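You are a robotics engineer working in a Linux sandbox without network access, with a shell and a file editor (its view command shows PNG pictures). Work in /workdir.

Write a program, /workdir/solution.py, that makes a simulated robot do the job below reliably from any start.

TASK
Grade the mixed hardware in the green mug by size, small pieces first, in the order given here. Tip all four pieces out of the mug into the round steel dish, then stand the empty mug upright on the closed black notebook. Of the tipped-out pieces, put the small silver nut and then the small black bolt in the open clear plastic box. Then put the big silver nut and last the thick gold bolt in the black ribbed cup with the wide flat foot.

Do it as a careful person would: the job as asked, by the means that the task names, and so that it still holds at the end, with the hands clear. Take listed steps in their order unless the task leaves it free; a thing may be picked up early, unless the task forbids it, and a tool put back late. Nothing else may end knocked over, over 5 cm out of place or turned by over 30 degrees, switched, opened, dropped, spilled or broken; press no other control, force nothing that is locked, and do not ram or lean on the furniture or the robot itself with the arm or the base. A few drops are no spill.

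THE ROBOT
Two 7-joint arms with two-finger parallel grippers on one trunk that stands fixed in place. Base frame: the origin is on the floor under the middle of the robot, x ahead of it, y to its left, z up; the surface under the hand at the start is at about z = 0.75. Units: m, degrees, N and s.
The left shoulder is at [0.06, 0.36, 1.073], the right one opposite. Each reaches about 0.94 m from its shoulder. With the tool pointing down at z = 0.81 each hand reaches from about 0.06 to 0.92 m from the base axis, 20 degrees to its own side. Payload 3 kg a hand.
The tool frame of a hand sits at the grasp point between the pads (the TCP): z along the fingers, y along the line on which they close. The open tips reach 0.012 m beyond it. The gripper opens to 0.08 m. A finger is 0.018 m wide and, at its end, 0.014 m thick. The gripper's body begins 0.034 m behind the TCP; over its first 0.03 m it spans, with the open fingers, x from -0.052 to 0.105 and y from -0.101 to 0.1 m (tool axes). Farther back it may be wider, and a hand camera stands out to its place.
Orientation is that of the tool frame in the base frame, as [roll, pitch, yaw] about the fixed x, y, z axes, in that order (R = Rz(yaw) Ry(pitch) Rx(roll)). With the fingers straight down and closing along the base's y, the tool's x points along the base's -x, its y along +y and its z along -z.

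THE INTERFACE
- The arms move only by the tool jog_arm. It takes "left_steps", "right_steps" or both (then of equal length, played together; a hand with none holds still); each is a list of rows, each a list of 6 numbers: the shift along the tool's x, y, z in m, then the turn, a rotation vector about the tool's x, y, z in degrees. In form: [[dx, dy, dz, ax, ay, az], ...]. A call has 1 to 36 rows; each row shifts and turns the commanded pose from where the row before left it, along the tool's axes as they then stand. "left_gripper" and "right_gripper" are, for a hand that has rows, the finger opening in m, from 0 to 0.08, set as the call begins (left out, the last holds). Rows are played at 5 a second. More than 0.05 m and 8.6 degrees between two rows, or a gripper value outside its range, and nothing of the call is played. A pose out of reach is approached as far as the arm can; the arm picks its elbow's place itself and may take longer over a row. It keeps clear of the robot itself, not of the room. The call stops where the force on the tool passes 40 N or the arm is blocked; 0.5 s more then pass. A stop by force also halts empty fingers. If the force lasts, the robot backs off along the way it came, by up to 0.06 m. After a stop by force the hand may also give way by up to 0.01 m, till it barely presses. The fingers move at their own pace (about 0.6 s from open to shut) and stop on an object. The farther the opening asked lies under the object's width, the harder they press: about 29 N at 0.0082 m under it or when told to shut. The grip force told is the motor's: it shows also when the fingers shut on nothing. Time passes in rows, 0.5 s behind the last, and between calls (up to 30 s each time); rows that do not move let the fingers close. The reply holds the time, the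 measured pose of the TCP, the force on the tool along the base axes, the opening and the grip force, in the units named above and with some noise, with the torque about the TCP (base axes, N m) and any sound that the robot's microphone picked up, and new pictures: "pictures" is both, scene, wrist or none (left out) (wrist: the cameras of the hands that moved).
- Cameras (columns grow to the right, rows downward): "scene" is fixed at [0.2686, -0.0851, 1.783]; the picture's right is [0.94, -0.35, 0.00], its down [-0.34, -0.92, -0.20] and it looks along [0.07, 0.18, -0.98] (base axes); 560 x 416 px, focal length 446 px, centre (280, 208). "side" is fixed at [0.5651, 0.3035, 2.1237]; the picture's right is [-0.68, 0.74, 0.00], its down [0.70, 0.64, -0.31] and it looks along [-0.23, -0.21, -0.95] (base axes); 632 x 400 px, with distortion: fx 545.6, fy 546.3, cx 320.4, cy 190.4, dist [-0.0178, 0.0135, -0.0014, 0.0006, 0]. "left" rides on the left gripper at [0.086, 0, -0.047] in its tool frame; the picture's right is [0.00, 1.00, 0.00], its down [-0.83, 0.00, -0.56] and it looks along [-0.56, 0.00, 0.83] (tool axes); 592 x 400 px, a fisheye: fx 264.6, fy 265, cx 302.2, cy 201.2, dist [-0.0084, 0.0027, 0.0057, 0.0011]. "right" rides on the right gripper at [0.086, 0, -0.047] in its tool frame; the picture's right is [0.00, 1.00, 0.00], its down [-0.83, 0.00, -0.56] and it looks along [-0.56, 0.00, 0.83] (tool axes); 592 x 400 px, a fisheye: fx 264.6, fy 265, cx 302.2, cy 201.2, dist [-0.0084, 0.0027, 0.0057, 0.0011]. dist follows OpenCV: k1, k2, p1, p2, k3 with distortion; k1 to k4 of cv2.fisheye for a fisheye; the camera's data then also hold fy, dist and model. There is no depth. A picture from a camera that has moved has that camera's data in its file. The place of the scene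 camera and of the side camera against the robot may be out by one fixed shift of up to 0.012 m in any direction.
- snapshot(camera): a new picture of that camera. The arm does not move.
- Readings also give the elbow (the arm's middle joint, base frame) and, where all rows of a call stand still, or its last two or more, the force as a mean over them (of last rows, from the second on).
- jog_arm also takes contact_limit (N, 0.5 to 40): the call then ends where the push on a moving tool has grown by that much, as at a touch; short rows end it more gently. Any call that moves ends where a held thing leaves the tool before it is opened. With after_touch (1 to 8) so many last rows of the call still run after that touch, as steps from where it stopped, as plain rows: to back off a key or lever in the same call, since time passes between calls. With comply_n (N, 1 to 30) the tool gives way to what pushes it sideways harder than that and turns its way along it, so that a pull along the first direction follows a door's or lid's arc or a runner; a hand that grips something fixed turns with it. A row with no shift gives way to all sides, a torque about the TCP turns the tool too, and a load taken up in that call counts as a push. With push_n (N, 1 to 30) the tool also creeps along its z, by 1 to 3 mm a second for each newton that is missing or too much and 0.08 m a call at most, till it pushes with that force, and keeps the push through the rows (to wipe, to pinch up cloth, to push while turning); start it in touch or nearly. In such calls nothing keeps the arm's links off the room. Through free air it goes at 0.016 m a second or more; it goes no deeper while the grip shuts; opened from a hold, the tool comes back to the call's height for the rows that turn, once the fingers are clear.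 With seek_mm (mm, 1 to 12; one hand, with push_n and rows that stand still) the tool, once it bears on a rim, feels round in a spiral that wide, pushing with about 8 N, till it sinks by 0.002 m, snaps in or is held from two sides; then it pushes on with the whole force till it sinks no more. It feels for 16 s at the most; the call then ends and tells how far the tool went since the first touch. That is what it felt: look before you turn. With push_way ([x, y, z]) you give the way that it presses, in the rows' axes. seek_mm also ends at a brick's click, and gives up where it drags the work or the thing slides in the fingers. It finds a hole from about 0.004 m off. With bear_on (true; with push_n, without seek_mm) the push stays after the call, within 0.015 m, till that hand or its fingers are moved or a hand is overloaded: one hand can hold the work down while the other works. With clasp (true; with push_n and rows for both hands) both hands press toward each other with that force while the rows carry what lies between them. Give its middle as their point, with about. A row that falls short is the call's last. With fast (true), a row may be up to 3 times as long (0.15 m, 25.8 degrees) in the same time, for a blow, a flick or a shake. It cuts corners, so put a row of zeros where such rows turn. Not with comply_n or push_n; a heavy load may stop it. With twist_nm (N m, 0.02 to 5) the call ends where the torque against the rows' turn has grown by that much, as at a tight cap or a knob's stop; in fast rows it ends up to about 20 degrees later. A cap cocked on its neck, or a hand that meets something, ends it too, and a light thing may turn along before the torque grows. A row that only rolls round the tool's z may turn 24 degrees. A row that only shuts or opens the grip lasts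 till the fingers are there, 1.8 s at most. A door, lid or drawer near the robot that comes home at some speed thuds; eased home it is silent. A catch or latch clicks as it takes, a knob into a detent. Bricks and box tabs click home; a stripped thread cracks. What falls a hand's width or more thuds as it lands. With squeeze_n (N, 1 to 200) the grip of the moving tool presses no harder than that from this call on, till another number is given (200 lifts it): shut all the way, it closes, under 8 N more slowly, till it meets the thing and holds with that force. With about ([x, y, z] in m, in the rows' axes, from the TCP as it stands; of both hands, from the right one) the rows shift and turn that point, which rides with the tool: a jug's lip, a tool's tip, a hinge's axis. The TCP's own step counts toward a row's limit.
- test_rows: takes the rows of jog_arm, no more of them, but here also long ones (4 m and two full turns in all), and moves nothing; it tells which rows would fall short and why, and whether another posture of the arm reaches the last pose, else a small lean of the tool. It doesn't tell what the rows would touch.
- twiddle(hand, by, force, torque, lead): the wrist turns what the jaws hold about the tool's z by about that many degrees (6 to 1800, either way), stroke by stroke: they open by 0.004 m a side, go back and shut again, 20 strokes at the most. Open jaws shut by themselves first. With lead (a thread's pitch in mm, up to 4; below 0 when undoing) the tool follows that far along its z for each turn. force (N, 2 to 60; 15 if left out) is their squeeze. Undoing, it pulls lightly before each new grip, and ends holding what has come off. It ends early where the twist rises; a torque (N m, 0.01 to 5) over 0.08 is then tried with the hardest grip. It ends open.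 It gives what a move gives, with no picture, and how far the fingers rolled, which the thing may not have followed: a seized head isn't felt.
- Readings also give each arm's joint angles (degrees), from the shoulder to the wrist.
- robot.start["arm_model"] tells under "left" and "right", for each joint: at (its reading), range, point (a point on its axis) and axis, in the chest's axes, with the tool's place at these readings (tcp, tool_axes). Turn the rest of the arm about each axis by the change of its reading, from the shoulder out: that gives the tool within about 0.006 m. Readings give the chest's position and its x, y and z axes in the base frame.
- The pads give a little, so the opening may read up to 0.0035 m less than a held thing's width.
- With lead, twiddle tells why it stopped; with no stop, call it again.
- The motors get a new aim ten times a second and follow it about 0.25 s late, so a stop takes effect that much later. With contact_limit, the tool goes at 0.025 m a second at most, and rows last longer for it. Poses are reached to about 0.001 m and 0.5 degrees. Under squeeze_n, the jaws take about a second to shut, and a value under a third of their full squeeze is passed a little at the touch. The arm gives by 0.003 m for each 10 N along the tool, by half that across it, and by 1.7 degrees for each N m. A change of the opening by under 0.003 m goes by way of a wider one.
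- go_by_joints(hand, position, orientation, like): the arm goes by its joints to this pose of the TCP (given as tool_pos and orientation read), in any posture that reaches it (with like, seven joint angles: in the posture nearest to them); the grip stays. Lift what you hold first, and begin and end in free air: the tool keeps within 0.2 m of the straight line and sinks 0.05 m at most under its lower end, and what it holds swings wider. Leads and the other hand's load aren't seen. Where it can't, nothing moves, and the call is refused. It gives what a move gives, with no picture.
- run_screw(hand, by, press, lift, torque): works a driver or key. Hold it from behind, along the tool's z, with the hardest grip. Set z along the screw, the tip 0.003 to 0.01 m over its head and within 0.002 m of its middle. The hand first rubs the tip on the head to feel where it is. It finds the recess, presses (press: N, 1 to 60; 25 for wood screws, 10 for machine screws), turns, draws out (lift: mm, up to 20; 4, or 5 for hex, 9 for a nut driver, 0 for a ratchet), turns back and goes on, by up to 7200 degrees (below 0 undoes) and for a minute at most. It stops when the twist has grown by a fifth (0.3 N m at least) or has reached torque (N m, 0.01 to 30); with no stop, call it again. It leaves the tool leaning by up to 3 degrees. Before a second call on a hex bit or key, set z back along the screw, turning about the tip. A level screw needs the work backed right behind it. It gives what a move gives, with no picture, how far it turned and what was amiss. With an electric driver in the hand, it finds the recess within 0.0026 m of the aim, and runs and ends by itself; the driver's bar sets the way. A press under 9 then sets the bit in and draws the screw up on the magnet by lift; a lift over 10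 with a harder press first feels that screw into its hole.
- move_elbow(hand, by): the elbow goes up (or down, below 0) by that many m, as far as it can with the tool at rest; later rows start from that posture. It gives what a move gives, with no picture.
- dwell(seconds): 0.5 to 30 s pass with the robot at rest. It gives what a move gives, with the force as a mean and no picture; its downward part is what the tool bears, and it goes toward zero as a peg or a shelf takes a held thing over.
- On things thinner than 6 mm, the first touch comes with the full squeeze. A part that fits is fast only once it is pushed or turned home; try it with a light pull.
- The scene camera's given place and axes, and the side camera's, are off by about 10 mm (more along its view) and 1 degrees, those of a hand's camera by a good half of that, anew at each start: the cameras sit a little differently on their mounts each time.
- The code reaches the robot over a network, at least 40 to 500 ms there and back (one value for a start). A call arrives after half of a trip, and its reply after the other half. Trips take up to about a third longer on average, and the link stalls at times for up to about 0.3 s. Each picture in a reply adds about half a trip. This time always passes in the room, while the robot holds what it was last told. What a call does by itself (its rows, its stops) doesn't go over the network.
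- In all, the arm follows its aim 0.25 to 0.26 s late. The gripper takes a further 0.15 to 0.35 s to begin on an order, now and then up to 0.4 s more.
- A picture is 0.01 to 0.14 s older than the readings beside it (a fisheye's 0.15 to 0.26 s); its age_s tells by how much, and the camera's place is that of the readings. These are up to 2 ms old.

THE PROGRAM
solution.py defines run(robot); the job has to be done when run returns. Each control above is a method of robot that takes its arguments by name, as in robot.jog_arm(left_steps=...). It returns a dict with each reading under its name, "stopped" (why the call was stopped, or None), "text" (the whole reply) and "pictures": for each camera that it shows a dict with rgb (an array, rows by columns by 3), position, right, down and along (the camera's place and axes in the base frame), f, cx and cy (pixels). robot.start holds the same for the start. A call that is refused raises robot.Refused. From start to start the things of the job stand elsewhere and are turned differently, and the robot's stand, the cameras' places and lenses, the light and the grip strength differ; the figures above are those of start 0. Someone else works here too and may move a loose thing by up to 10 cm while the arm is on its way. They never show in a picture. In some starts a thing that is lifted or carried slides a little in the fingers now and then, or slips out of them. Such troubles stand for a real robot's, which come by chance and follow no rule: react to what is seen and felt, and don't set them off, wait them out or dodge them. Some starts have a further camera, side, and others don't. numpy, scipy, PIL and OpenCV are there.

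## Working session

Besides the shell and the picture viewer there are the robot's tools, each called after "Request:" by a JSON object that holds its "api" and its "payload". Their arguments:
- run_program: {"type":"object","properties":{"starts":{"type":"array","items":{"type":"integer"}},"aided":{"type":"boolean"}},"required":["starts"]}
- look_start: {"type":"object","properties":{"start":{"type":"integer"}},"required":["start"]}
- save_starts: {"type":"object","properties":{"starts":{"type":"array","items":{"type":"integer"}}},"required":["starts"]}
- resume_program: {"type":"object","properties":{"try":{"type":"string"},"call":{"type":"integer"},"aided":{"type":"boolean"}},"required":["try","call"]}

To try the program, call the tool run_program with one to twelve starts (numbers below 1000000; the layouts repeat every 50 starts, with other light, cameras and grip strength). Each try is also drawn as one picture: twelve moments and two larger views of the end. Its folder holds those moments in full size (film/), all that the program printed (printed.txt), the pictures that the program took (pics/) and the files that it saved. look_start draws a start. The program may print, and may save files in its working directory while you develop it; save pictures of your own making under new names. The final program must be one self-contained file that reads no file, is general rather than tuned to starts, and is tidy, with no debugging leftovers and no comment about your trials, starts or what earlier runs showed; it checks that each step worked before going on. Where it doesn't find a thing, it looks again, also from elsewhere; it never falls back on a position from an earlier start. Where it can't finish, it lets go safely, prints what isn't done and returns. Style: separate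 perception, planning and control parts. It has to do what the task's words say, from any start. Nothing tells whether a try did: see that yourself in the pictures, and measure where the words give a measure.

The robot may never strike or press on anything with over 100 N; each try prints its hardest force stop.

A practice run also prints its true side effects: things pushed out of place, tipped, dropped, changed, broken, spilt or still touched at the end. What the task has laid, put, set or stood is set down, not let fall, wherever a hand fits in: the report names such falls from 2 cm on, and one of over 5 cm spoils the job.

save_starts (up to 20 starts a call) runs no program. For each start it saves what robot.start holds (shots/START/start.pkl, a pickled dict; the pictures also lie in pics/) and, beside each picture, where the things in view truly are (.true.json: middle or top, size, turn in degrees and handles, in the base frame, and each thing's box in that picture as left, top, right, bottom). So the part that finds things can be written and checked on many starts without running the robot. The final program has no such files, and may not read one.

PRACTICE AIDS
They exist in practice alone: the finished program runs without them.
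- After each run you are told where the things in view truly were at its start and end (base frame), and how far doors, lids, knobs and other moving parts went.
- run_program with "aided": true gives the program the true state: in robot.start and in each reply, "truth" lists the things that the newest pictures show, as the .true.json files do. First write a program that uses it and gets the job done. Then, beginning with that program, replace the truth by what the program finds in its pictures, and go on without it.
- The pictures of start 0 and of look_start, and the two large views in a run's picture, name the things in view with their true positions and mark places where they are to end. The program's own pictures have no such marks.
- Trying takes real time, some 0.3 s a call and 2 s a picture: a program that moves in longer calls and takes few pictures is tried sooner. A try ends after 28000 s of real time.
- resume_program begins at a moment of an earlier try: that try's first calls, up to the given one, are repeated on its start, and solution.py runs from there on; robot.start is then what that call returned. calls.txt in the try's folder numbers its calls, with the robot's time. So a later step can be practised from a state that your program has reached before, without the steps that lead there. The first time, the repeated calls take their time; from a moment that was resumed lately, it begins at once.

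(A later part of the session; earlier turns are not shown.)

View /tmp/a.png

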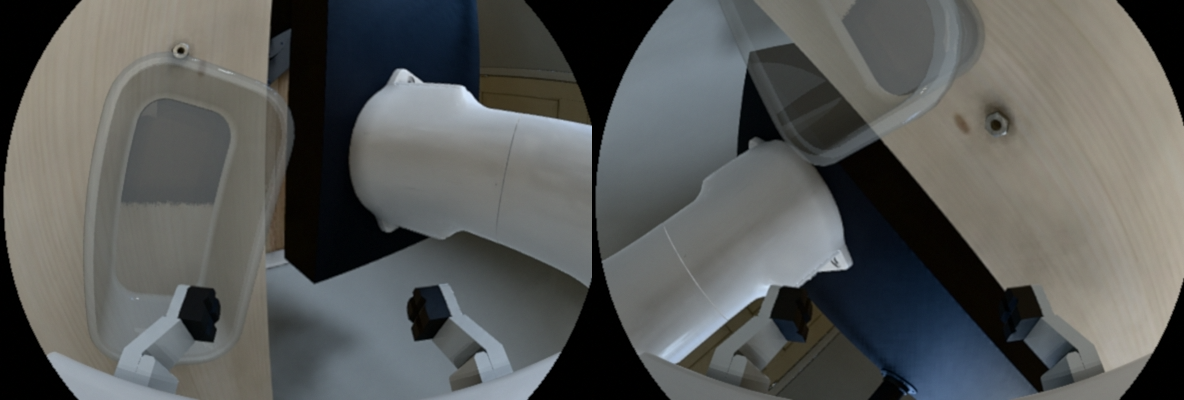

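```bash
cd /workdir && wc -l src/*.py && cat src/p0_base.py src/p4_pieces.py
```

```text
   67 src/p0_base.py
   98 src/p1_view.py
   74 src/p2_mount.py
  227 src/p3_things.py
  273 src/p4_pieces.py
  336 src/p5_plan.py
  146 src/p6_control.py
  490 src/p7_job.py
 1711 total
"""Tip the hardware out of the mug, stand the mug on the notebook and grade the pieces by size."""
import functools
import itertools
import operator
from dataclasses import dataclass

import cv2
import numpy as np
from scipy.optimize import least_squares
from scipy.spatial.transform import Rotation

# ======================================================================================
# Geometry
# ======================================================================================

X, Y, UP = np.eye(3)
TIP = 0.012                                  # the finger tips lie this far beyond the TCP
PALM = 0.034                                 # and the palm this far behind it
PAD_HALF = 0.009                             # half the width of a finger
FINGER = 0.014                               # its thickness at the tip
FULL_OPEN = 0.08
CAMERA = np.array([0.086, 0.0, -0.047])      # the hand camera, in the tool frame


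def unit(v):
    v = np.asarray(v, float)
    return v / np.maximum(np.linalg.norm(v, axis=-1, keepdims=True), 1e-12)


def turn(axis, degrees):
    return Rotation.from_rotvec(np.multiply.outer(degrees, axis), degrees=True).as_matrix()


def heading(degrees):
    a = np.radians(degrees)
    return np.stack([np.cos(a), np.sin(a), np.zeros_like(a)], -1)


def azimuth(v):
    return np.degrees(np.arctan2(v[1], v[0]))


def wrap(degrees, middle=0.0, period=360.0):
    """The equivalent angle that is nearest to middle."""
    return (degrees - middle + period / 2) % period + middle - period / 2


def at(point, z):
    return np.array([point[0], point[1], z])


def apart(a, b):
    """Distance on the plan."""
    return float(np.hypot(a[0] - b[0], a[1] - b[1]))


def downward(yaw=0.0, pitch=0.0):
    """Fingers down with the camera behind them along yaw; pitch swings the camera up."""
    return turn(UP, yaw) @ turn(Y, pitch) @ np.diag([-1.0, 1.0, -1.0])


def camera_pose(eye, yaw, pitch):
    """The tool pose that puts the hand camera at eye."""
    axes = downward(yaw, pitch)
    return np.asarray(eye) - axes @ CAMERA, axes


# ======================================================================================
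# Perception: the nuts and bolts
# ======================================================================================

class Hardware:
    """The shape of a hexagon nut or bolt. Its z is its axis; a bolt's head is at the low end.
    Each row of edges is a short piece of edge: its middle, its run, the normals of the faces that meet
    there, and the radius by which a round shank's outline stands off its axis."""

    def __init__(self, name, flats, height, bore=0.0, shank=0.0, length=0.0, tint=None, enough=0.0):
        self.name, self.flats, self.height, self.shank, self.tint = name, flats, height, shank, tint
        self.length, self.enough, self.narrowest = height + length, enough, shank or height
        low, end = -self.length / 2, self.length / 2
        high = low + height
        sides = heading(np.arange(6) * 60.0)
        corners = heading(np.arange(6) * 60.0 + 30) * flats / np.sqrt(3) * 0.98
        spacing = flats / 6.5
        edges = []

        def line(a, b, first, second, radius=0.0):
            count = max(2, int(round(np.linalg.norm(b - a) / spacing)))
            for part in (np.arange(count) + 0.5) / count:
                edges.append(np.r_[a + part * (b - a), (b - a) / count, first, second, radius])

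        def ring(radius, z, face):
            for angle in np.arange(12) * 30.0:
                along = heading(angle + 90) * np.pi * radius / 6
                edges.append(np.r_[at(radius * heading(angle), z), along, face, face, 0.0])

        for i in range(6):
            line(at(corners[i - 1], low), at(corners[i], low), sides[i], -UP)
            line(at(corners[i - 1], high), at(corners[i], high), sides[i], UP)
            line(at(corners[i], low), at(corners[i], high), sides[i], sides[(i + 1) % 6])
        self.parts = [np.vstack([corners + low * UP, corners + high * UP])]
        if shank:
            for radius in (-shank / 2, shank / 2):
                line(high * UP, end * UP, UP, -UP, radius)
            ring(shank / 2 * 0.9, end, UP)
            rod = heading(np.arange(8) * 45.0) * shank / 2
            self.parts.append(np.vstack([rod + high * UP, rod + end * UP]))
        else:
            ring(bore / 2, low, -UP)
            ring(bore / 2, high, UP)
        self.edges = np.array(edges, np.float32)
        self.hull = np.vstack(self.parts)
        self.core = np.outer(np.linspace(low + 0.002, end - 0.002, 8), UP).astype(np.float32)
        self.skin = np.vstack([self._skin(part) for part in self.parts])

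    @staticmethod
    def _skin(part):
        """Points about a millimetre apart on the side of a prism."""
        low, high = np.split(part, 2)
        share = np.linspace(0, 1, 6, endpoint=False)[:, None, None]
        loop = (low + share * (np.roll(low, 1, 0) - low)).reshape(-1, 3)
        rise = high[0, 2] - low[0, 2]
        return np.vstack([loop + z * UP for z in np.linspace(0, rise, int(rise / 0.0015) + 2)])

    def attitudes(self):
        """A coarse set of the ways in which it may lie or lean, as rotation matrices."""
        if self.shank:
            table = [(95, 360, 36, (30,)), (65, 360, 18, (30,)), (120, 360, 18, (30,)),
                     (35, 360, 10, (30,)), (150, 360, 10, (30,)), (0, 60, 3, (0,))]
        else:
            table = [(0, 60, 5, (0,)), (90, 180, 15, (0,)), (25, 360, 10, (0, 30)), (55, 360, 12, (0, 30))]
        return np.array([turn(UP, yaw) @ turn(Y, tilt) @ turn(UP, roll) for tilt, span, count, rolls in table
                         for yaw in np.arange(count) * span / count for roll in rolls], np.float32)


SMALL_NUT = Hardware("small silver nut", 0.010, 0.005, bore=0.0051, enough=0.22)
BIG_NUT = Hardware("big silver nut", 0.017, 0.008, bore=0.0086, enough=0.18)
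BLACK_BOLT = Hardware("small black bolt", 0.008, 0.0035, shank=0.005, length=0.025, tint="black", enough=0.65)
GOLD_BOLT = Hardware("thick gold bolt", 0.013, 0.0053, shank=0.008, length=0.030, tint="gold", enough=0.5)


@dataclass
class Piece:
    """A nut or bolt where it has been found."""
    kind: Hardware
    middle: np.ndarray
    axes: np.ndarray
    score: float

    def placed(self, points):
        return self.middle + points @ self.axes.T

    def cloud(self):
        return self.placed(self.kind.skin)

    @property
    def bottom(self):
        return self.placed(self.kind.hull)[:, 2].min()

    @property
    def stands(self):
        """Whether a bolt stands on end, or a nut on edge."""
        return abs(self.axes[2, 2]) > 0.8 if self.kind.shank else abs(self.axes[2, 2]) < 0.5


def gap_between(a, b):
    return np.linalg.norm(a.cloud()[::3, None] - b.cloud()[None, ::3], axis=-1).min()


def lies_deep(piece, vessel):
    """Whether a piece has come down into a vessel, and is not perched on its rim or on another piece."""
    return piece.bottom < vessel.floor[2] + 0.013 and piece.middle[2] < vessel.rim[2] + 0.002


class CloseUp(Sheet):
    """A fine map of a spot with loose hardware, with the cues that the pieces are fitted to."""

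    def __init__(self, view, middle, half):
        super().__init__(view, middle, half, 0.0004)
        self.fields = {"coarse": self.edges(0.3, 1.9), "fine": self.edges(0.2, 1.0)}
        smooth = blur(self.log, 1.0)
        yellow = smooth @ np.float32([-0.55, 1.0, -0.45])
        yellow -= np.median(yellow[self.clear > 0]) if self.clear.any() else 0.0
        bright = smooth.mean(2)
        dark = cv2.morphologyEx(bright, cv2.MORPH_CLOSE, np.ones((33, 33), np.uint8)) - bright
        gold = np.clip(yellow / 0.12 - 0.4, 0, 1) * (smooth[..., 0] > smooth[..., 1] - 0.05)
        self.tints = {"gold": gold * self.clear, "black": np.clip(dark / 0.6 - 0.8, 0, 1) * (1 - gold) * self.clear}
        self.taken = np.zeros(bright.shape, np.float32)

    def explain(self, piece):
        """Takes a fitted piece out of the cues, so that no other is fitted to it."""
        cover = np.zeros(self.clear.shape, np.uint8)
        for part in piece.kind.parts:
            fill_hull(cover, self.pixel(piece.placed(part)), 1)
        self.taken = np.maximum(self.taken, cover)
        for field in self.fields.values():
            field[cv2.dilate(cover, disc(1)) > 0] = 0

    def ignore(self, loop):
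        """Takes the edge along a known closed line out of the cues."""
        line = cv2.polylines(np.zeros_like(self.clear), [np.round(self.pixel(loop)).astype(np.int32)], True, 1, 7)
        for field in self.fields.values():
            field[line > 0] *= 0.3

    def agreement(self, kind, middles, axes, scale):
        """For each pose: edge support, length of visible edge, and share of the wanted tint."""
        edges = kind.edges
        offset = (middles - self.eye).astype(np.float32)
        towards = unit(np.einsum("hi,hij->hj", -offset, axes)).astype(np.float32)
        seen = (towards @ edges[:, 6:9].T > 0) | (towards @ edges[:, 9:12].T > 0)
        rays = offset[:, :, None] + (axes.reshape(-1, 3) @ edges[:, :3].T).reshape(len(axes), 3, -1)
        along = (axes.reshape(-1, 3) @ edges[:, 3:6].T).reshape(rays.shape)
        if kind.shank:
            rays += unit(np.cross(axes[:, :, 2], offset)).astype(np.float32)[:, :, None] * edges[:, 12]
        sx, sy = rays[:, 0] / rays[:, 2], rays[:, 1] / rays[:, 2]
        depth = np.float32((self.corner[2] - self.eye[2]) / self.pitch)
        foot = ((self.eye - self.corner)[:2] / self.pitch).astype(np.float32)
        field = cv2.remap(self.fields[scale], foot[0] + depth * sx, foot[1] + depth * sy, cv2.INTER_LINEAR)
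        tx, ty = along[:, 0] - sx * along[:, 2], along[:, 1] - sy * along[:, 2]
        size = np.sqrt(tx * tx + ty * ty) + np.float32(1e-7)
        support = (seen * ((tx * tx - ty * ty) * field[..., 0] + 2 * tx * ty * field[..., 1]) / size).sum(1)
        core = self.pixel(middles[:, None] + np.swapaxes(axes @ kind.core.T, 1, 2))
        tint = lookup(self.tints[kind.tint], core).mean(1) if kind.tint else -0.1 * lookup(self.taken, core).mean(1)
        return support, (seen * size).sum(1), tint


def pose_scores(maps, kind, spots, axes, scale):
    """Scores poses given as spots (x, y, height of the lowest point over the floor) and axes."""
    lowest = (axes[:, 2] @ kind.hull.T).min(1)
    middles = spots + np.outer(maps[0].corner[2] - lowest, UP)
    scores = np.empty(len(spots))
    for i in range(0, len(spots), 2000):
        part = slice(i, i + 2000)
        support, length, tint = np.mean([m.agreement(kind, middles[part], axes[part], scale) for m in maps], 0)
        usual = 0.4 * np.linalg.norm(kind.edges[:, 3:6], axis=1).sum()
        scores[part] = support / np.sqrt(length * usual) + 0.6 * tint
    return scores - 12 * np.abs(spots[:, 2]), middles


def likely_spots(maps, kind, radius):
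    """The places that show something like this piece; a bolt may also lie on top of another piece."""
    floor = maps[0].points[::4, ::4]
    inside = np.linalg.norm(floor - maps[0].points.mean((0, 1)), axis=-1) < radius
    if kind.tint:
        cues, heights, count = [m.tints[kind.tint] for m in maps], (0.004, 0.011, 0.018), 150
    else:
        cues = [blur(np.linalg.norm(m.fields["fine"], axis=2) ** 2, 0.35 * kind.flats / m.pitch) for m in maps]
        heights, count = (0.7 * kind.height,), 900
    interest = np.max([np.mean([lookup(cue, m.pixel(floor + z * UP)) for cue, m in zip(cues, maps)], 0)
                       for z in heights], 0)
    spots = floor[inside][np.argsort(-interest[inside])[:count]] * [1, 1, 0]
    return np.vstack([spots, spots + 0.013 * UP]) if kind.shank else spots


def fit_piece(maps, kind, radius):
    """The pose of this piece that agrees best with all the maps."""
    places, attitudes = likely_spots(maps, kind, radius), kind.attitudes()
    spots, axes = np.repeat(places, len(attitudes), 0), np.tile(attitudes, (len(places), 1, 1))
    for some, keep in ((maps[::2], 4000), (maps, 400)):
        best = np.argsort(-pose_scores(some, kind, spots, axes, "coarse")[0])[:keep]
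        spots, axes = spots[best], axes[best]
    rank = [np.sum(np.linalg.norm(spots[:i] - spot, axis=1) < 0.005) for i, spot in enumerate(spots)]
    seeds = np.flatnonzero(np.array(rank) < 10)[:48]
    spots, axes = spots[seeds], axes[seeds]
    random = np.random.default_rng(0)
    nod = 0.003 / kind.length if kind.shank else 0.18
    for step, size in enumerate(np.geomspace(1.0, 0.12, 20)):
        shape = (len(spots), 30, 3)
        change = random.normal(size=(2,) + shape) * (random.random((2,) + shape) < 0.6) * size
        change[:, :, 0] = 0
        tried = spots[:, None] + 0.0012 * change[0]
        tried[..., 2] = np.maximum(tried[..., 2], -0.0015)
        twist = change[1] * [nod, nod, 0.2]
        turned = axes[:, None] @ Rotation.from_rotvec(twist.reshape(-1, 3)).as_matrix().reshape(shape + (3,))
        tried, turned = tried.reshape(-1, 3), turned.reshape(-1, 3, 3).astype(np.float32)
        scores, middles = pose_scores(maps, kind, tried, turned, "coarse" if step < 5 else "fine")
        best = scores.reshape(shape[:2]).argmax(1) + shape[1] * np.arange(shape[0])
        best = best[np.argsort(-scores[best])[:48 if step < 11 else 12]]
        spots, axes = tried[best], turned[best]
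    return Piece(kind, middles[best[0]], axes[0].astype(float), float(scores[best[0]]))


def find_pieces(views, kinds, site):
    """Those of these kinds that lie on the floor of a site. The big and the clear ones are fitted first."""
    radius = site.shape.walls[0].half_x
    maps = [CloseUp(view, site.floor, radius + 0.03) for view in views]
    if site.shape is not PATCH:
        for m in maps:
            m.ignore(site.foot + site.shape.base.points(90) @ turn(UP, site.yaw).T)
    paling = 0.65 if site.shape is BOX else 1.0      # the box's high walls keep the camera far from its floor
    found, fits, wanted = {}, {}, list(kinds)
    while wanted:
        big = [kind for kind in wanted if kind in (GOLD_BOLT, BIG_NUT)]
        fits = {kind: fits.get(kind) or fit_piece(maps, kind, radius) for kind in big or wanted}
        piece = fits.pop(max(fits, key=lambda kind: fits[kind].score - kind.enough))
        wanted.remove(piece.kind)
        if piece.score > paling * piece.kind.enough and site.holds(piece.middle, 0.005):
            found[piece.kind] = piece
            for m in maps:
                m.explain(piece)
            fits = {kind: fit for kind, fit in fits.items() if gap_between(fit, piece) > 0.004}
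    floating = min([piece.bottom - site.floor[2] for piece in found.values()] + [0.0045])
    for piece in found.values():                     # the lowest piece truly lies on the floor
        piece.middle = piece.middle - floating * UP
    return found


def speck_map(views, middle, things=()):
    """How much something small stands out from its ground in all the views alike, with the places."""
    total, weights = 0.0, 0.3
    for view in views:
        sheet = Sheet(view, middle, 0.36, 0.0015)
        bright = (40 * sheet.log.mean(2)).astype(np.uint8)
        contrast = blur(cv2.absdiff(bright, cv2.medianBlur(bright, 27)).astype(np.float32), 2.0)
        clear = cv2.erode(sheet.clear, disc(5))
        for thing in things:
            fill_hull(clear, sheet.pixel(thing.cloud()), 0)
        weight = clear / (1 + (sheet.grain / 0.0025) ** 4)
        total, weights = total + weight * np.log1p(contrast), weights + weight
    return np.expm1(total / weights), sheet.points


def new_specks(earlier, views, middle, things):
    """The places around middle, off these things, where something small lies that the earlier views
    do not show; the clearest first."""
    strength, places = speck_map(views, middle, things)
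    strength -= 2 * cv2.dilate(speck_map(earlier, middle)[0], disc(4)) + 3.5 * blur(strength, 20)
    peaks = (strength == cv2.dilate(strength, disc(20))) & (strength > 1.5)
    return places[peaks][np.argsort(-strength[peaks])]


def mug_is_empty(view, mug):
    """Whether the floor of the mug is plain."""
    sheet = Sheet(view, mug.floor, 0.04, 0.0007)
    bright = sheet.log.mean(2)
    sight = sheet.points + (view.eye - sheet.points) * (mug.rim[2] - mug.floor[2]) / (view.eye[2] - mug.floor[2])
    floor = (mug.distance(sheet.points, MUG.walls[0]) < -0.007) & (mug.distance(sight, MUG.walls[1]) < -0.005)
    return np.abs(blur(bright, 1.2) - blur(bright, 3.5))[floor].max(initial=0.0) < 0.22
```

```bash
cd /workdir && cat src/p5_plan.py src/p6_control.py
```

```text
# ======================================================================================
# Planning: reach and clearance
# ======================================================================================

by_cost = operator.itemgetter(0)


class Reach:
    """What one arm can do with ease, judged from the place of its wrist."""

    def __init__(self, shoulder):
        self.shoulder = np.asarray(shoulder, float)
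        self.easy_yaw = -45.0 * np.sign(shoulder[1])

    def bearing(self, point):
        return azimuth(np.asarray(point) - self.shoulder)

    def easy_way(self, point):
        """A yaw from which the hand can turn far both ways over this point."""
        return self.bearing(at(point, 0)) + self.easy_yaw / 2

    def allows(self, pose):
        place, axes = pose
        back = self.shoulder - (place - 0.207 * axes[:, 2])
        stretch = np.linalg.norm(back - 0.088 * unit(back - axes[:, 2] * (back @ axes[:, 2])))
        roll = wrap(azimuth(axes[:, 1]) - 90 - self.bearing(place), self.easy_yaw) - self.easy_yaw
        return 0.245 < stretch < 0.69 and abs(roll) < 135

    def leaning(self, axes, place):
        """The pose place(axes), with the tool leant as little as reach demands; None if out of reach."""
        across = heading(self.bearing(place(axes)) + 90)
        for lean in sorted(np.arange(-42, 43, 2.0), key=abs):
            leant = turn(across, lean) @ axes
            if self.allows((place(leant), leant)):
                return place(leant), leant
        return None

    def over(self, point, yaw):
        return self.leaning(downward(yaw), lambda axes: np.asarray(point))


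STRAIGHT, FLARE, ROOT = 0.016, 0.75, 0.027      # over its straight tip a finger flares out to its root's thickness


def block(low, high, flare=(0.0, 0.0, 0.0, 0.0)):
    """A box in the tool frame as half spaces; its sides (-x, +x, -y, +y) may widen away from the tips."""
    slopes = np.r_[flare, 0, 0]
    normals = np.array([-X, X, -Y, Y, -UP, UP]) + np.outer(slopes, UP)
    return normals, np.r_[-low[0], high[0], -low[1], high[1], -low[2], high[2]] + slopes * high[2]


def finger_blocks(opening):
    tip, root = opening / 2 + FINGER, opening / 2 + ROOT
    bend = TIP - STRAIGHT
    knee = bend - (ROOT - FINGER) / FLARE
    return [block((-PAD_HALF, -tip, bend), (PAD_HALF, tip, TIP)),
            block((-PAD_HALF, -tip, knee), (PAD_HALF, tip, bend), (0.1, 0.1, FLARE, FLARE)),
            block((-0.011, -root, -PALM), (0.011, root, knee))]


BODY_BLOCKS = [block((-0.021, -0.101, -0.05), (0.021, 0.101, -PALM), (0.7, 0.7, 0, 0)),
               block((-0.052, -0.104, -0.3), (0.06, 0.104, -0.05)),
               block((0.03, -0.03, -0.1), (0.108, 0.03, -PALM))]
OPEN_HAND = finger_blocks(FULL_OPEN) + BODY_BLOCKS


def lowest(blocks, pose, points, margin):
    """The height of the TCP at which these blocks, grown sideways by margin, come down on a point."""
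    place, axes = pose
    offsets = points - at(place, 0)
    height = -np.inf
    for normals, limits in blocks:
        normals = normals @ axes.T
        rise = np.where(np.abs(normals[:, 2]) < 1e-6, 1e-6, normals[:, 2])
        levels = (offsets @ normals.T - limits - margin * np.hypot(normals[:, 0], normals[:, 1])) / rise
        meets, leaves = levels[:, rise < 0].min(1), levels[:, rise > 0].max(1)
        height = max(height, meets[meets >= leaves].max(initial=-np.inf))
    return height


def cloud_of(things, near=None, radius=0.25):
    points = np.vstack([np.empty((0, 3))] + [thing.cloud() for thing in things])
    return points if near is None else points[np.linalg.norm((points - near)[:, :2], axis=1) < radius]


def plan_vantage(reach, target, eye, tips, yaw, things):
    """A pose with the camera over eye and the finger tips no lower than tips, from which target shows."""
    obstacles = cloud_of(things, eye)
    for change in sorted(np.arange(-180, 180, 20.0), key=abs):
        pose = reach.leaning(downward(yaw + change, 10), lambda axes: at(eye - axes @ CAMERA, tips + TIP))
        if pose is not None:
            place, axes = pose
            place = at(place, max(place[2], lowest(OPEN_HAND, pose, obstacles, 0.015) + 0.01))
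            sight = unit((target - place) @ axes - CAMERA)
            if -0.75 < sight[0] < -0.1 and abs(sight[1]) < 0.6 and (axes @ CAMERA)[2] > 0.01:
                return place, axes
    return None


def plan_transfer(reach, start, goal, level, things):
    """Waypoints up from start, across at level or above whatever is near, and down to goal."""
    obstacles = cloud_of(things)[::5]
    yaws = [wrap(azimuth(axes[:, 1]) - 90, reach.bearing(place) + reach.easy_yaw) for place, axes in (start, goal)]
    count = 1 + int(max(apart(start[0], goal[0]) / 0.06, abs(yaws[1] - yaws[0]) / 45))
    path = [start]
    for share in np.arange(1, count) / count:
        place = start[0] + share * (goal[0] - start[0])
        yaw = yaws[0] + share * (yaws[1] - yaws[0])
        path.append(reach.over(at(place, max(place[2], level)), yaw) or (place, downward(yaw)))
    path.append(goal)
    level = max([level] + [lowest(OPEN_HAND, pose, obstacles, 0.03) + 0.015 for pose in path])
    return [(at(place, max(place[2], level)), axes) for place, axes in path] + [goal]


# ======================================================================================
# Planning: the mug
# ======================================================================================

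# The mug's frame has its origin in the middle of the rim, z up its axis and x towards the lip that
# pours. The fingers pinch the wall on its right, leaning so that the hand ends above the dish.
MUG_GRIP = np.array([0.0, -0.0368, -0.010]), downward(0, -40)
MUG_HOLD = -MUG_GRIP[1].T @ MUG_GRIP[0], MUG_GRIP[1].T
LIP = np.array([0.039, 0.0, 0.0])


def carrying(hold, place, yaw, tilt=0.0, point=np.zeros(3)):
    """The tool pose that puts this point of the held mug at place, with the mug tipped towards yaw."""
    mug_axes = turn(UP, yaw) @ turn(Y, tilt)
    axes = mug_axes @ hold[1].T
    return place - mug_axes @ point - axes @ hold[0], axes


def first_in_reach(reach, paths):
    return next((path for path in paths if all(reach.allows(pose) for pose in path)), None)


def plan_mug_grip(reach, mug, handle):
    """Above the rim and on it, with the handle out of the camera's way and on top while pouring."""
    return first_in_reach(reach, ([carrying(MUG_HOLD, mug.rim + rise * UP, handle - behind) for rise in (0.035, 0.0)]
                                  for behind in (145, 130, 160, 115, 175, 100, 190, 85)))


def plan_glance(reach, spot, distance, level, things):
    """Holds the mug beside a spot, with the spot on its right where the camera sees past it. The mug keeps
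    off the shoulder and over free table: off the things, and no nearer to the table's edge than they are."""
    front, options = min(thing.foot[0] for thing in things), []
    for off, aside in itertools.product(range(15, 151, 15), (105, 90, 75, 60)):
        place = at(spot - distance * heading(reach.bearing(spot) + off - aside), level)
        crowding = max(0.0, front - place[0], 0.365 - apart(place, reach.shoulder),
                       *(0.06 - thing.distance(place, thing.shape.top) for thing in things))
        options.append((abs(off - 90) - 1.5 * aside + 5000 * crowding,
                        [carrying(MUG_HOLD, place, reach.bearing(spot) + off, 45, MUG_GRIP[0])]))
    return first_in_reach(reach, (path for _, path in sorted(options, key=by_cost)))


def plan_pour(reach, hold, dish):
    """Four paths: down to the dish, a slow tipping with the lip circling to spread the pieces, the
    last of the tipping, and up again."""
    for yaw in reach.bearing(dish.foot) + np.array([90, 105, 75, 120, 60, 135]):
        def lip(rise, tilt, ahead=-0.035, aside=0.0):
            return carrying(hold, dish.rim + turn(UP, yaw) @ [ahead, -aside, rise], yaw, tilt, LIP)

        swirl = [lip(0.011 + i * 4e-5, 92 + 0.3 * i, -0.031 - 0.012 * ahead, 0.026 * aside)
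                 for i, (ahead, aside, _) in enumerate(heading(60.0 * np.arange(67)))]
        paths = ([lip(0.105, 45), lip(0.055, 70), swirl[0]], swirl[1:], [lip(0.022, 120), lip(0.03, 126)],
                 [lip(0.05, 85), lip(0.11, 45)])
        if all(reach.allows(pose) for path in paths for pose in path):
            return paths
    return None


def plan_stand(reach, hold, foot):
    """Upright over the place, and just above it."""
    def poses(yaw):
        return [carrying(hold, foot + (MUG.top.z + rise) * UP, yaw) for rise in (0.04, 0.008)]
    return first_in_reach(reach, (poses(reach.bearing(foot) + off) for off in (60, 45, 75, 30, 90, 15, 105, 0, 120)))


# ======================================================================================
# Planning: the nuts and bolts
# ======================================================================================

@dataclass
class Grasp:
    """A planned pinch of a piece."""
    kind: Hardware
    pose: tuple         # with the finger tips at their final height
    opening: float
    width: float        # of the piece between the pads
    clear: float        # the height of the TCP at which the fingers are above all that is near
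    load: np.ndarray    # points on the held piece, in the tool frame
    firm: bool          # enough of the piece is between the pads to carry it far
    cost: float

    @property
    def good(self):
        return self.firm and self.cost < GOOD_GRASP


GOOD_GRASP = 8.0        # a costlier grasp is tried only after the neighbours have been cleared away
SKIM = 0.0013           # the finger tips keep this far off a floor
SQUEEZE = 18.0
DRAG = 0.036


def finger_room(own, others):
    """For points in grasp axes (x across the pads, y along the closing line, z over the tips):
    the places of the two pads when open, and how far they keep from everything."""
    beside = own[(np.abs(own[:, 0]) < PAD_HALF + 0.002) & (own[:, 2] > -0.001), 1]
    low, high = beside.min(), beside.max()
    others = others[others[:, 2] > -0.001]
    thick = np.clip(FINGER + FLARE * (others[:, 2] - STRAIGHT), FINGER, ROOT)
    best = -1.0, low, high
    for margin in (0.003, 0.002, 0.001, 0.0003):
        lane = np.abs(others[:, 0]) < PAD_HALF + margin
        ahead = others[:, 1] > (low + high) / 2
        rooms = (low - (others[:, 1] + thick)[lane & ~ahead].max(initial=-1.0),
                 (others[:, 1] - thick)[lane & ahead].min(initial=1.0) - high)
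        gaps = np.clip(np.array(rooms) * 0.55, 0.0012, 0.005)
        best = max(best, (min(margin, *(rooms - gaps), *gaps), low - gaps[0], high + gaps[1]))
    return best


def pinches(piece, own, near, floor, yaw, rise, failed):
    """The ways to pinch a piece with upright fingers at this yaw and rise over the floor. Each has a cost,
    the tips' place, the opening, the piece's width, whether it holds firmly, and the piece about the tips."""
    narrowest = piece.kind.shank or (piece.kind.height if piece.stands else piece.kind.flats)
    frame, origin = turn(UP, yaw), at(piece.middle, floor + rise)
    points, others = (own - origin) @ frame, (near - origin) @ frame
    for shift in np.arange(-0.018, 0.0181, 0.0015):
        moved = points - shift * X
        between = moved[np.abs(moved[:, 0]) < PAD_HALF]
        pinched = between[between[:, 2] > (0.003 if rise > SKIM else 0.001)]
        if len(pinched) < 8:
            continue
        width, share = np.ptp(pinched[:, 1]), np.ptp(pinched[:, 0]) / min(np.ptp(points[:, 0]), 0.017)
        tapers = np.ptp(between[between[:, 2] > 0, 1]) > width + 0.0015
        if share < 0.35 or tapers or not 0.9 * narrowest < width < narrowest + 0.009:
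            continue
        room, low, high = finger_room(moved, others - shift * X)
        if room < -0.0005:
            continue
        tips = origin + frame @ [shift, (low + high) / 2, 0]
        misses = sum(apart(tips, place) < 0.006 and abs(wrap(yaw - tried, 0, 180)) < 25 for place, tried in failed)
        cost = (1.6 * (3 - 1000 * room) + 200 * (width - narrowest) + 9 * max(0.9 - share, 0) + 120 * abs(shift)
                + 1.5 * (rise > SKIM) + 4 * misses)
        yield cost, tips, high - low, width, share > 0.6, (moved - np.median(pinched[:, 1]) * Y) @ frame.T


def plan_grasp(reach, piece, floor, neighbours, things, failed):
    """The cheapest pinch for which the whole hand has room, leaning if need be; None if there is none."""
    own = piece.cloud()
    if 0 < piece.bottom - floor < 0.0025:
        own = own - (piece.bottom - floor) * UP
    near, around = cloud_of(neighbours + things, piece.middle, 0.06), cloud_of(things, piece.middle)
    options = []
    for yaw, rise in itertools.product(np.arange(0, 180, 6.0), (SKIM, 0.004, 0.007, 0.011)):
        for cost, *pinch in sorted(pinches(piece, own, near, floor, yaw, rise, failed), key=by_cost)[:2]:
            options += [(cost + 0.25 * abs(pitch), yaw, pitch, *pinch) for pitch in range(-32, 33, 8)]
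    for cost, yaw, pitch, tips, opening, width, firm, held in sorted(options, key=by_cost):
        for way in sorted((yaw, yaw + 180), key=lambda way: abs(wrap(way - reach.bearing(tips), -20) + 20)):
            pose = reach.leaning(downward(way, pitch),
                                 lambda axes: tips - TIP * axes[:, 2] + PAD_HALF * abs(axes[2, 0]) * UP)
            if pose is None or lowest(BODY_BLOCKS, pose, around, 0.005) > pose[0][2] - 0.001:
                continue
            place, axes = pose
            clear = max(lowest(finger_blocks(opening), pose, np.vstack([own, near]), 0.003) + 0.002, place[2] + 0.006)
            return Grasp(piece.kind, pose, opening, width, clear, (tips + held - place) @ axes, firm, cost)
    return None


def covers(upper, lower):
    """Whether a piece lies on another."""
    gaps = upper.cloud()[::3, None] - lower.cloud()[None, ::3]
    above = gaps[..., 2][np.hypot(gaps[..., 0], gaps[..., 1]) < 0.0012]
    return above.size > 12 and np.median(above) > 0.003


def plan_release(reach, grasp, opening, vessel, inside, things):
    """The pose for letting go in a vessel: as low as the hand fits, apart from the pieces inside, and
    not where the piece would stay perched on a tall one."""
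    obstacles, pieces = cloud_of(things, vessel.foot), cloud_of(inside)
    tall = pieces[pieces[:, 2] > vessel.floor[2] + 0.012]
    low, high = grasp.load.min(0), grasp.load.max(0)
    outline = vessel.shape.walls[0]
    margin, span = (0.001, np.linspace(-1, 1, 15)) if vessel.shape is CUP else (0.004, np.linspace(-1, 1, 9))
    grid = np.dstack(np.meshgrid(span * (outline.half_x - 0.012), span * (outline.half_y - 0.012), 0)).reshape(-1, 3)
    best_cost, best = np.inf, None
    for spot in vessel.floor + grid[outline.distance(grid) < -0.011] @ turn(UP, vessel.yaw).T:
        to_pieces, to_tall = (np.linalg.norm((cloud - spot)[:, :2], axis=1).min(initial=1.0)
                              for cloud in (pieces, tall))
        spot_cost = (-0.5 * min(to_pieces - (high - low)[:2].mean() / 2, 0.03) - 4 * min(to_tall, 0.0045)
                     + 0.02 * apart(spot, vessel.foot))
        for yaw in reach.bearing(spot) + np.arange(-90, 76, 15.0):
            pose = reach.leaning(downward(yaw), lambda axes: at(spot - axes @ (low + high) / 2, vessel.rim[2]))
            if pose is None:
                continue
            load = pose[0] + grasp.load[::2] @ pose[1].T
            wall = -vessel.distance(load, outline).max()
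            cost = spot_cost - 0.8 * min(wall, 0.022) - 2 * min(wall, 0.004) + 1e-5 * abs(yaw - reach.bearing(spot))
            if wall < 0.0012 or cost > best_cost:
                continue
            resting = pose[0][2] + vessel.floor[2] - load[:, 2].min()
            height = max(resting, lowest(finger_blocks(opening) + BODY_BLOCKS, pose, obstacles, margin) + 0.0015,
                         lowest(finger_blocks(opening) + [block(low, high)], pose, pieces, 0.0),
                         vessel.floor[2] + TIP + SKIM + PAD_HALF * abs(pose[1][2, 0]))
            if cost + height - resting < best_cost:
                best_cost, best = cost + height - resting, (at(pose[0], height), pose[1])
    return best


def plan_drag(reach, piece, neighbours, things, towards):
    """Where to put the shut finger tips on a piece, and the shift that draws it into the open.
    The shift runs slantwise to a level axis, so that the piece slides and does not roll away."""
    own, others = piece.cloud(), cloud_of(neighbours)
    near = cloud_of(neighbours + things, piece.middle, 0.06)
    top = own[own[:, 2] > own[:, 2].max() - 0.0015].mean(0)
    inward = azimuth(towards - top)
    touches = []
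    for lead, aside in itertools.product(np.arange(0.0, 0.0071, 0.001), (0.0, -0.004, 0.004, -0.008, 0.008)):
        pose = reach.over(top + turn(UP, inward) @ [lead, aside, TIP], wrap(inward, reach.bearing(top) - 10, 180))
        if pose is not None:
            held_up = lowest(finger_blocks(0.0), pose, near, 0.001) - pose[0][2]
            touches.append((3 * max(held_up, -0.001) + 0.3 * lead + 0.2 * abs(aside), pose))

    def way_cost(way):
        end = own[::8] + DRAG * heading(way)
        crowding = np.linalg.norm((others[::8, None] - end)[..., :2], axis=-1).min(initial=0.02)
        rolling = abs(heading(way + 90) @ piece.axes[:, 2])
        return 0.1 * max(rolling - 0.75, 0) + 0.3 * np.linalg.norm((end - towards)[:, :2], axis=1).max() - crowding

    if not touches:
        return None
    return min(touches, key=by_cost)[1], DRAG * heading(min(inward + np.arange(-60, 61, 10.0), key=way_cost))


# ======================================================================================
# Control
# ======================================================================================

STILL = [[0.0] * 6]
MOST_ROWS = 36
STEP, SWING = 0.045, 8.0        # the longest shift and turn of a row


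class Unfinished(Exception):
    """A step of the job cannot be done."""


class Setback(Exception):
    """An attempt has failed in a way that a fresh look may mend."""


class Unreached(Setback):
    """The arm has fallen short of a pose."""


class Slipped(Setback):
    """The hand has lost what it held."""


def rows_through(start, poses, step=STEP, swing=SWING, least=1):
    """Rows for jog_arm that lead from start through these poses."""
    rows, (place, axes) = [], start
    for goal, goal_axes in poses:
        rotation = Rotation.from_matrix(axes.T @ goal_axes).as_rotvec(degrees=True)
        count = max(least, int(np.ceil(max(np.linalg.norm(goal - place) / step, np.linalg.norm(rotation) / swing))))
        for _ in range(count):
            rows.append(np.r_[(goal - place) @ axes / count, rotation / count].tolist())
            axes = axes @ Rotation.from_rotvec(rotation / count, degrees=True).as_matrix()
        place = goal
    return rows


class Hand:
    """One arm with its gripper and camera. Every move is reckoned from the measured pose."""

    def __init__(self, robot, side):
        self.robot, self.side = robot, side
        self.reach = Reach([0.06, 0.36 if side == "left" else -0.36, 1.073])
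        self.mount = np.zeros(6)
        self.held = 0.0         # the width of what the fingers hold
        self.read(robot.start)
        self.easy_joints = self.joints
        self.shoulder_range = robot.start["arm_model"][side]["range"][0]

    def read(self, reply):
        self.reply = reply
        self.pose = tool_pose(reply, self.side)
        self.width = reply[self.side + "_width"]
        self.joints = reply[self.side + "_joint angles"]

    def view(self):
        return View(self.reply, self.side, self.mount)

    def raised(self, rise):
        return self.pose[0] + rise * UP, self.pose[1]

    def miss(self, pose):
        """How far the tool is from a pose, with a degree counted as 1.5 mm."""
        angle = np.degrees(Rotation.from_matrix(self.pose[1].T @ pose[1]).magnitude())
        return max(np.linalg.norm(self.pose[0] - pose[0]), 0.0015 * angle)

    def play(self, rows, opening=None, picture=False, **options):
        """Plays any number of rows and tells whether they were stopped."""
        if opening is not None:
            options[self.side + "_gripper"] = float(np.clip(opening, 0, FULL_OPEN))
        for first in range(0, len(rows), MOST_ROWS):
            if picture and first + MOST_ROWS >= len(rows):
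                options["pictures"] = "wrist"
            self.read(self.robot.jog_arm(**{self.side + "_steps": rows[first:first + MOST_ROWS]}, **options))
            stopped = self.reply["stopped"]
            if self.held and (self.width < 0.3 * self.held or "left the tool" in (stopped or "")):
                self.held = 0.0
                self.play(STILL)
                raise Slipped("it has slipped from the fingers")
            if stopped:
                return True
        return False

    def move(self, poses, step=STEP, swing=SWING, rest=0, **options):
        """Moves through poses in free air, and checks that the last is reached."""
        if self.play(rows_through(self.pose, poses, step, swing) + STILL * rest, **options):
            self.play(rows_through(self.pose, [self.raised(0.02)]))
            raise Setback("the arm was stopped")
        if self.miss(poses[-1]) > 0.008:
            self.play(STILL * 3)
        if self.miss(poses[-1]) > 0.008:
            self.play(rows_through(poses[-1], [self.pose]))
            raise Unreached("the arm has fallen short")

    def look(self, poses, **options):
        self.move(poses, rest=3, picture=True, **options)
        return self.view()

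    def feel(self, pose, slow, step=0.002, limit=3.0):
        """Goes down to a pose, with short rows over the last slow part, and stops at a touch.
        Tells how far above the pose it has ended."""
        near = pose[0] + min(slow, self.pose[0][2] - pose[0][2]) * UP, pose[1]
        self.play(rows_through(self.pose, [near], 0.005) + rows_through(near, [pose], step), contact_limit=limit)
        return self.pose[0][2] - pose[0][2]

    def shut(self, squeeze, least, most):
        """Shuts the fingers and tells whether they hold something of the expected width."""
        jammed = self.play(STILL * 3, opening=0.0, squeeze_n=squeeze)
        self.held = self.width if least < self.width < most and not jammed else 0.0
        return bool(self.held)

    def open(self, opening):
        self.held = 0.0
        self.play(STILL * 3, opening=opening)

    @property
    def wound_up(self):
        """Whether the shoulder has swung round to near the end of its range."""
        return not self.shoulder_range[0] + 28 < self.joints[0] < self.shoulder_range[1] - 28

    def unwind(self):
        """Brings the arm back to an easy posture, well above the table."""
        place = at(self.reach.shoulder + 0.42 * heading(self.reach.bearing(self.pose[0])), 1.0)
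        self.play(rows_through(self.pose, [self.raised(max(0.95 - self.pose[0][2], 0.0))]))
        try:
            self.read(self.robot.go_by_joints(hand=self.side, position=place.tolist(), like=self.easy_joints,
                                              orientation=[180.0, 0.0, float(wrap(self.reach.bearing(place) + 180))]))
        except self.robot.Refused:
            pass


def look_with_both(hands, poses):
    """Moves the hands together and gives their views."""
    count = max(len(rows_through(hand.pose, [pose])) for hand, pose in zip(hands, poses))
    rows = [rows_through(hand.pose, [pose], least=count) + STILL * 3 for hand, pose in zip(hands, poses)]
    for first in range(0, count + 3, MOST_ROWS):
        steps = {hand.side + "_steps": own[first:first + MOST_ROWS] for hand, own in zip(hands, rows)}
        reply = hands[0].robot.jog_arm(**steps, pictures="wrist")
        for hand in hands:
            hand.read(reply)
        if reply["stopped"]:
            break
    return [hand.view() for hand in hands]
```

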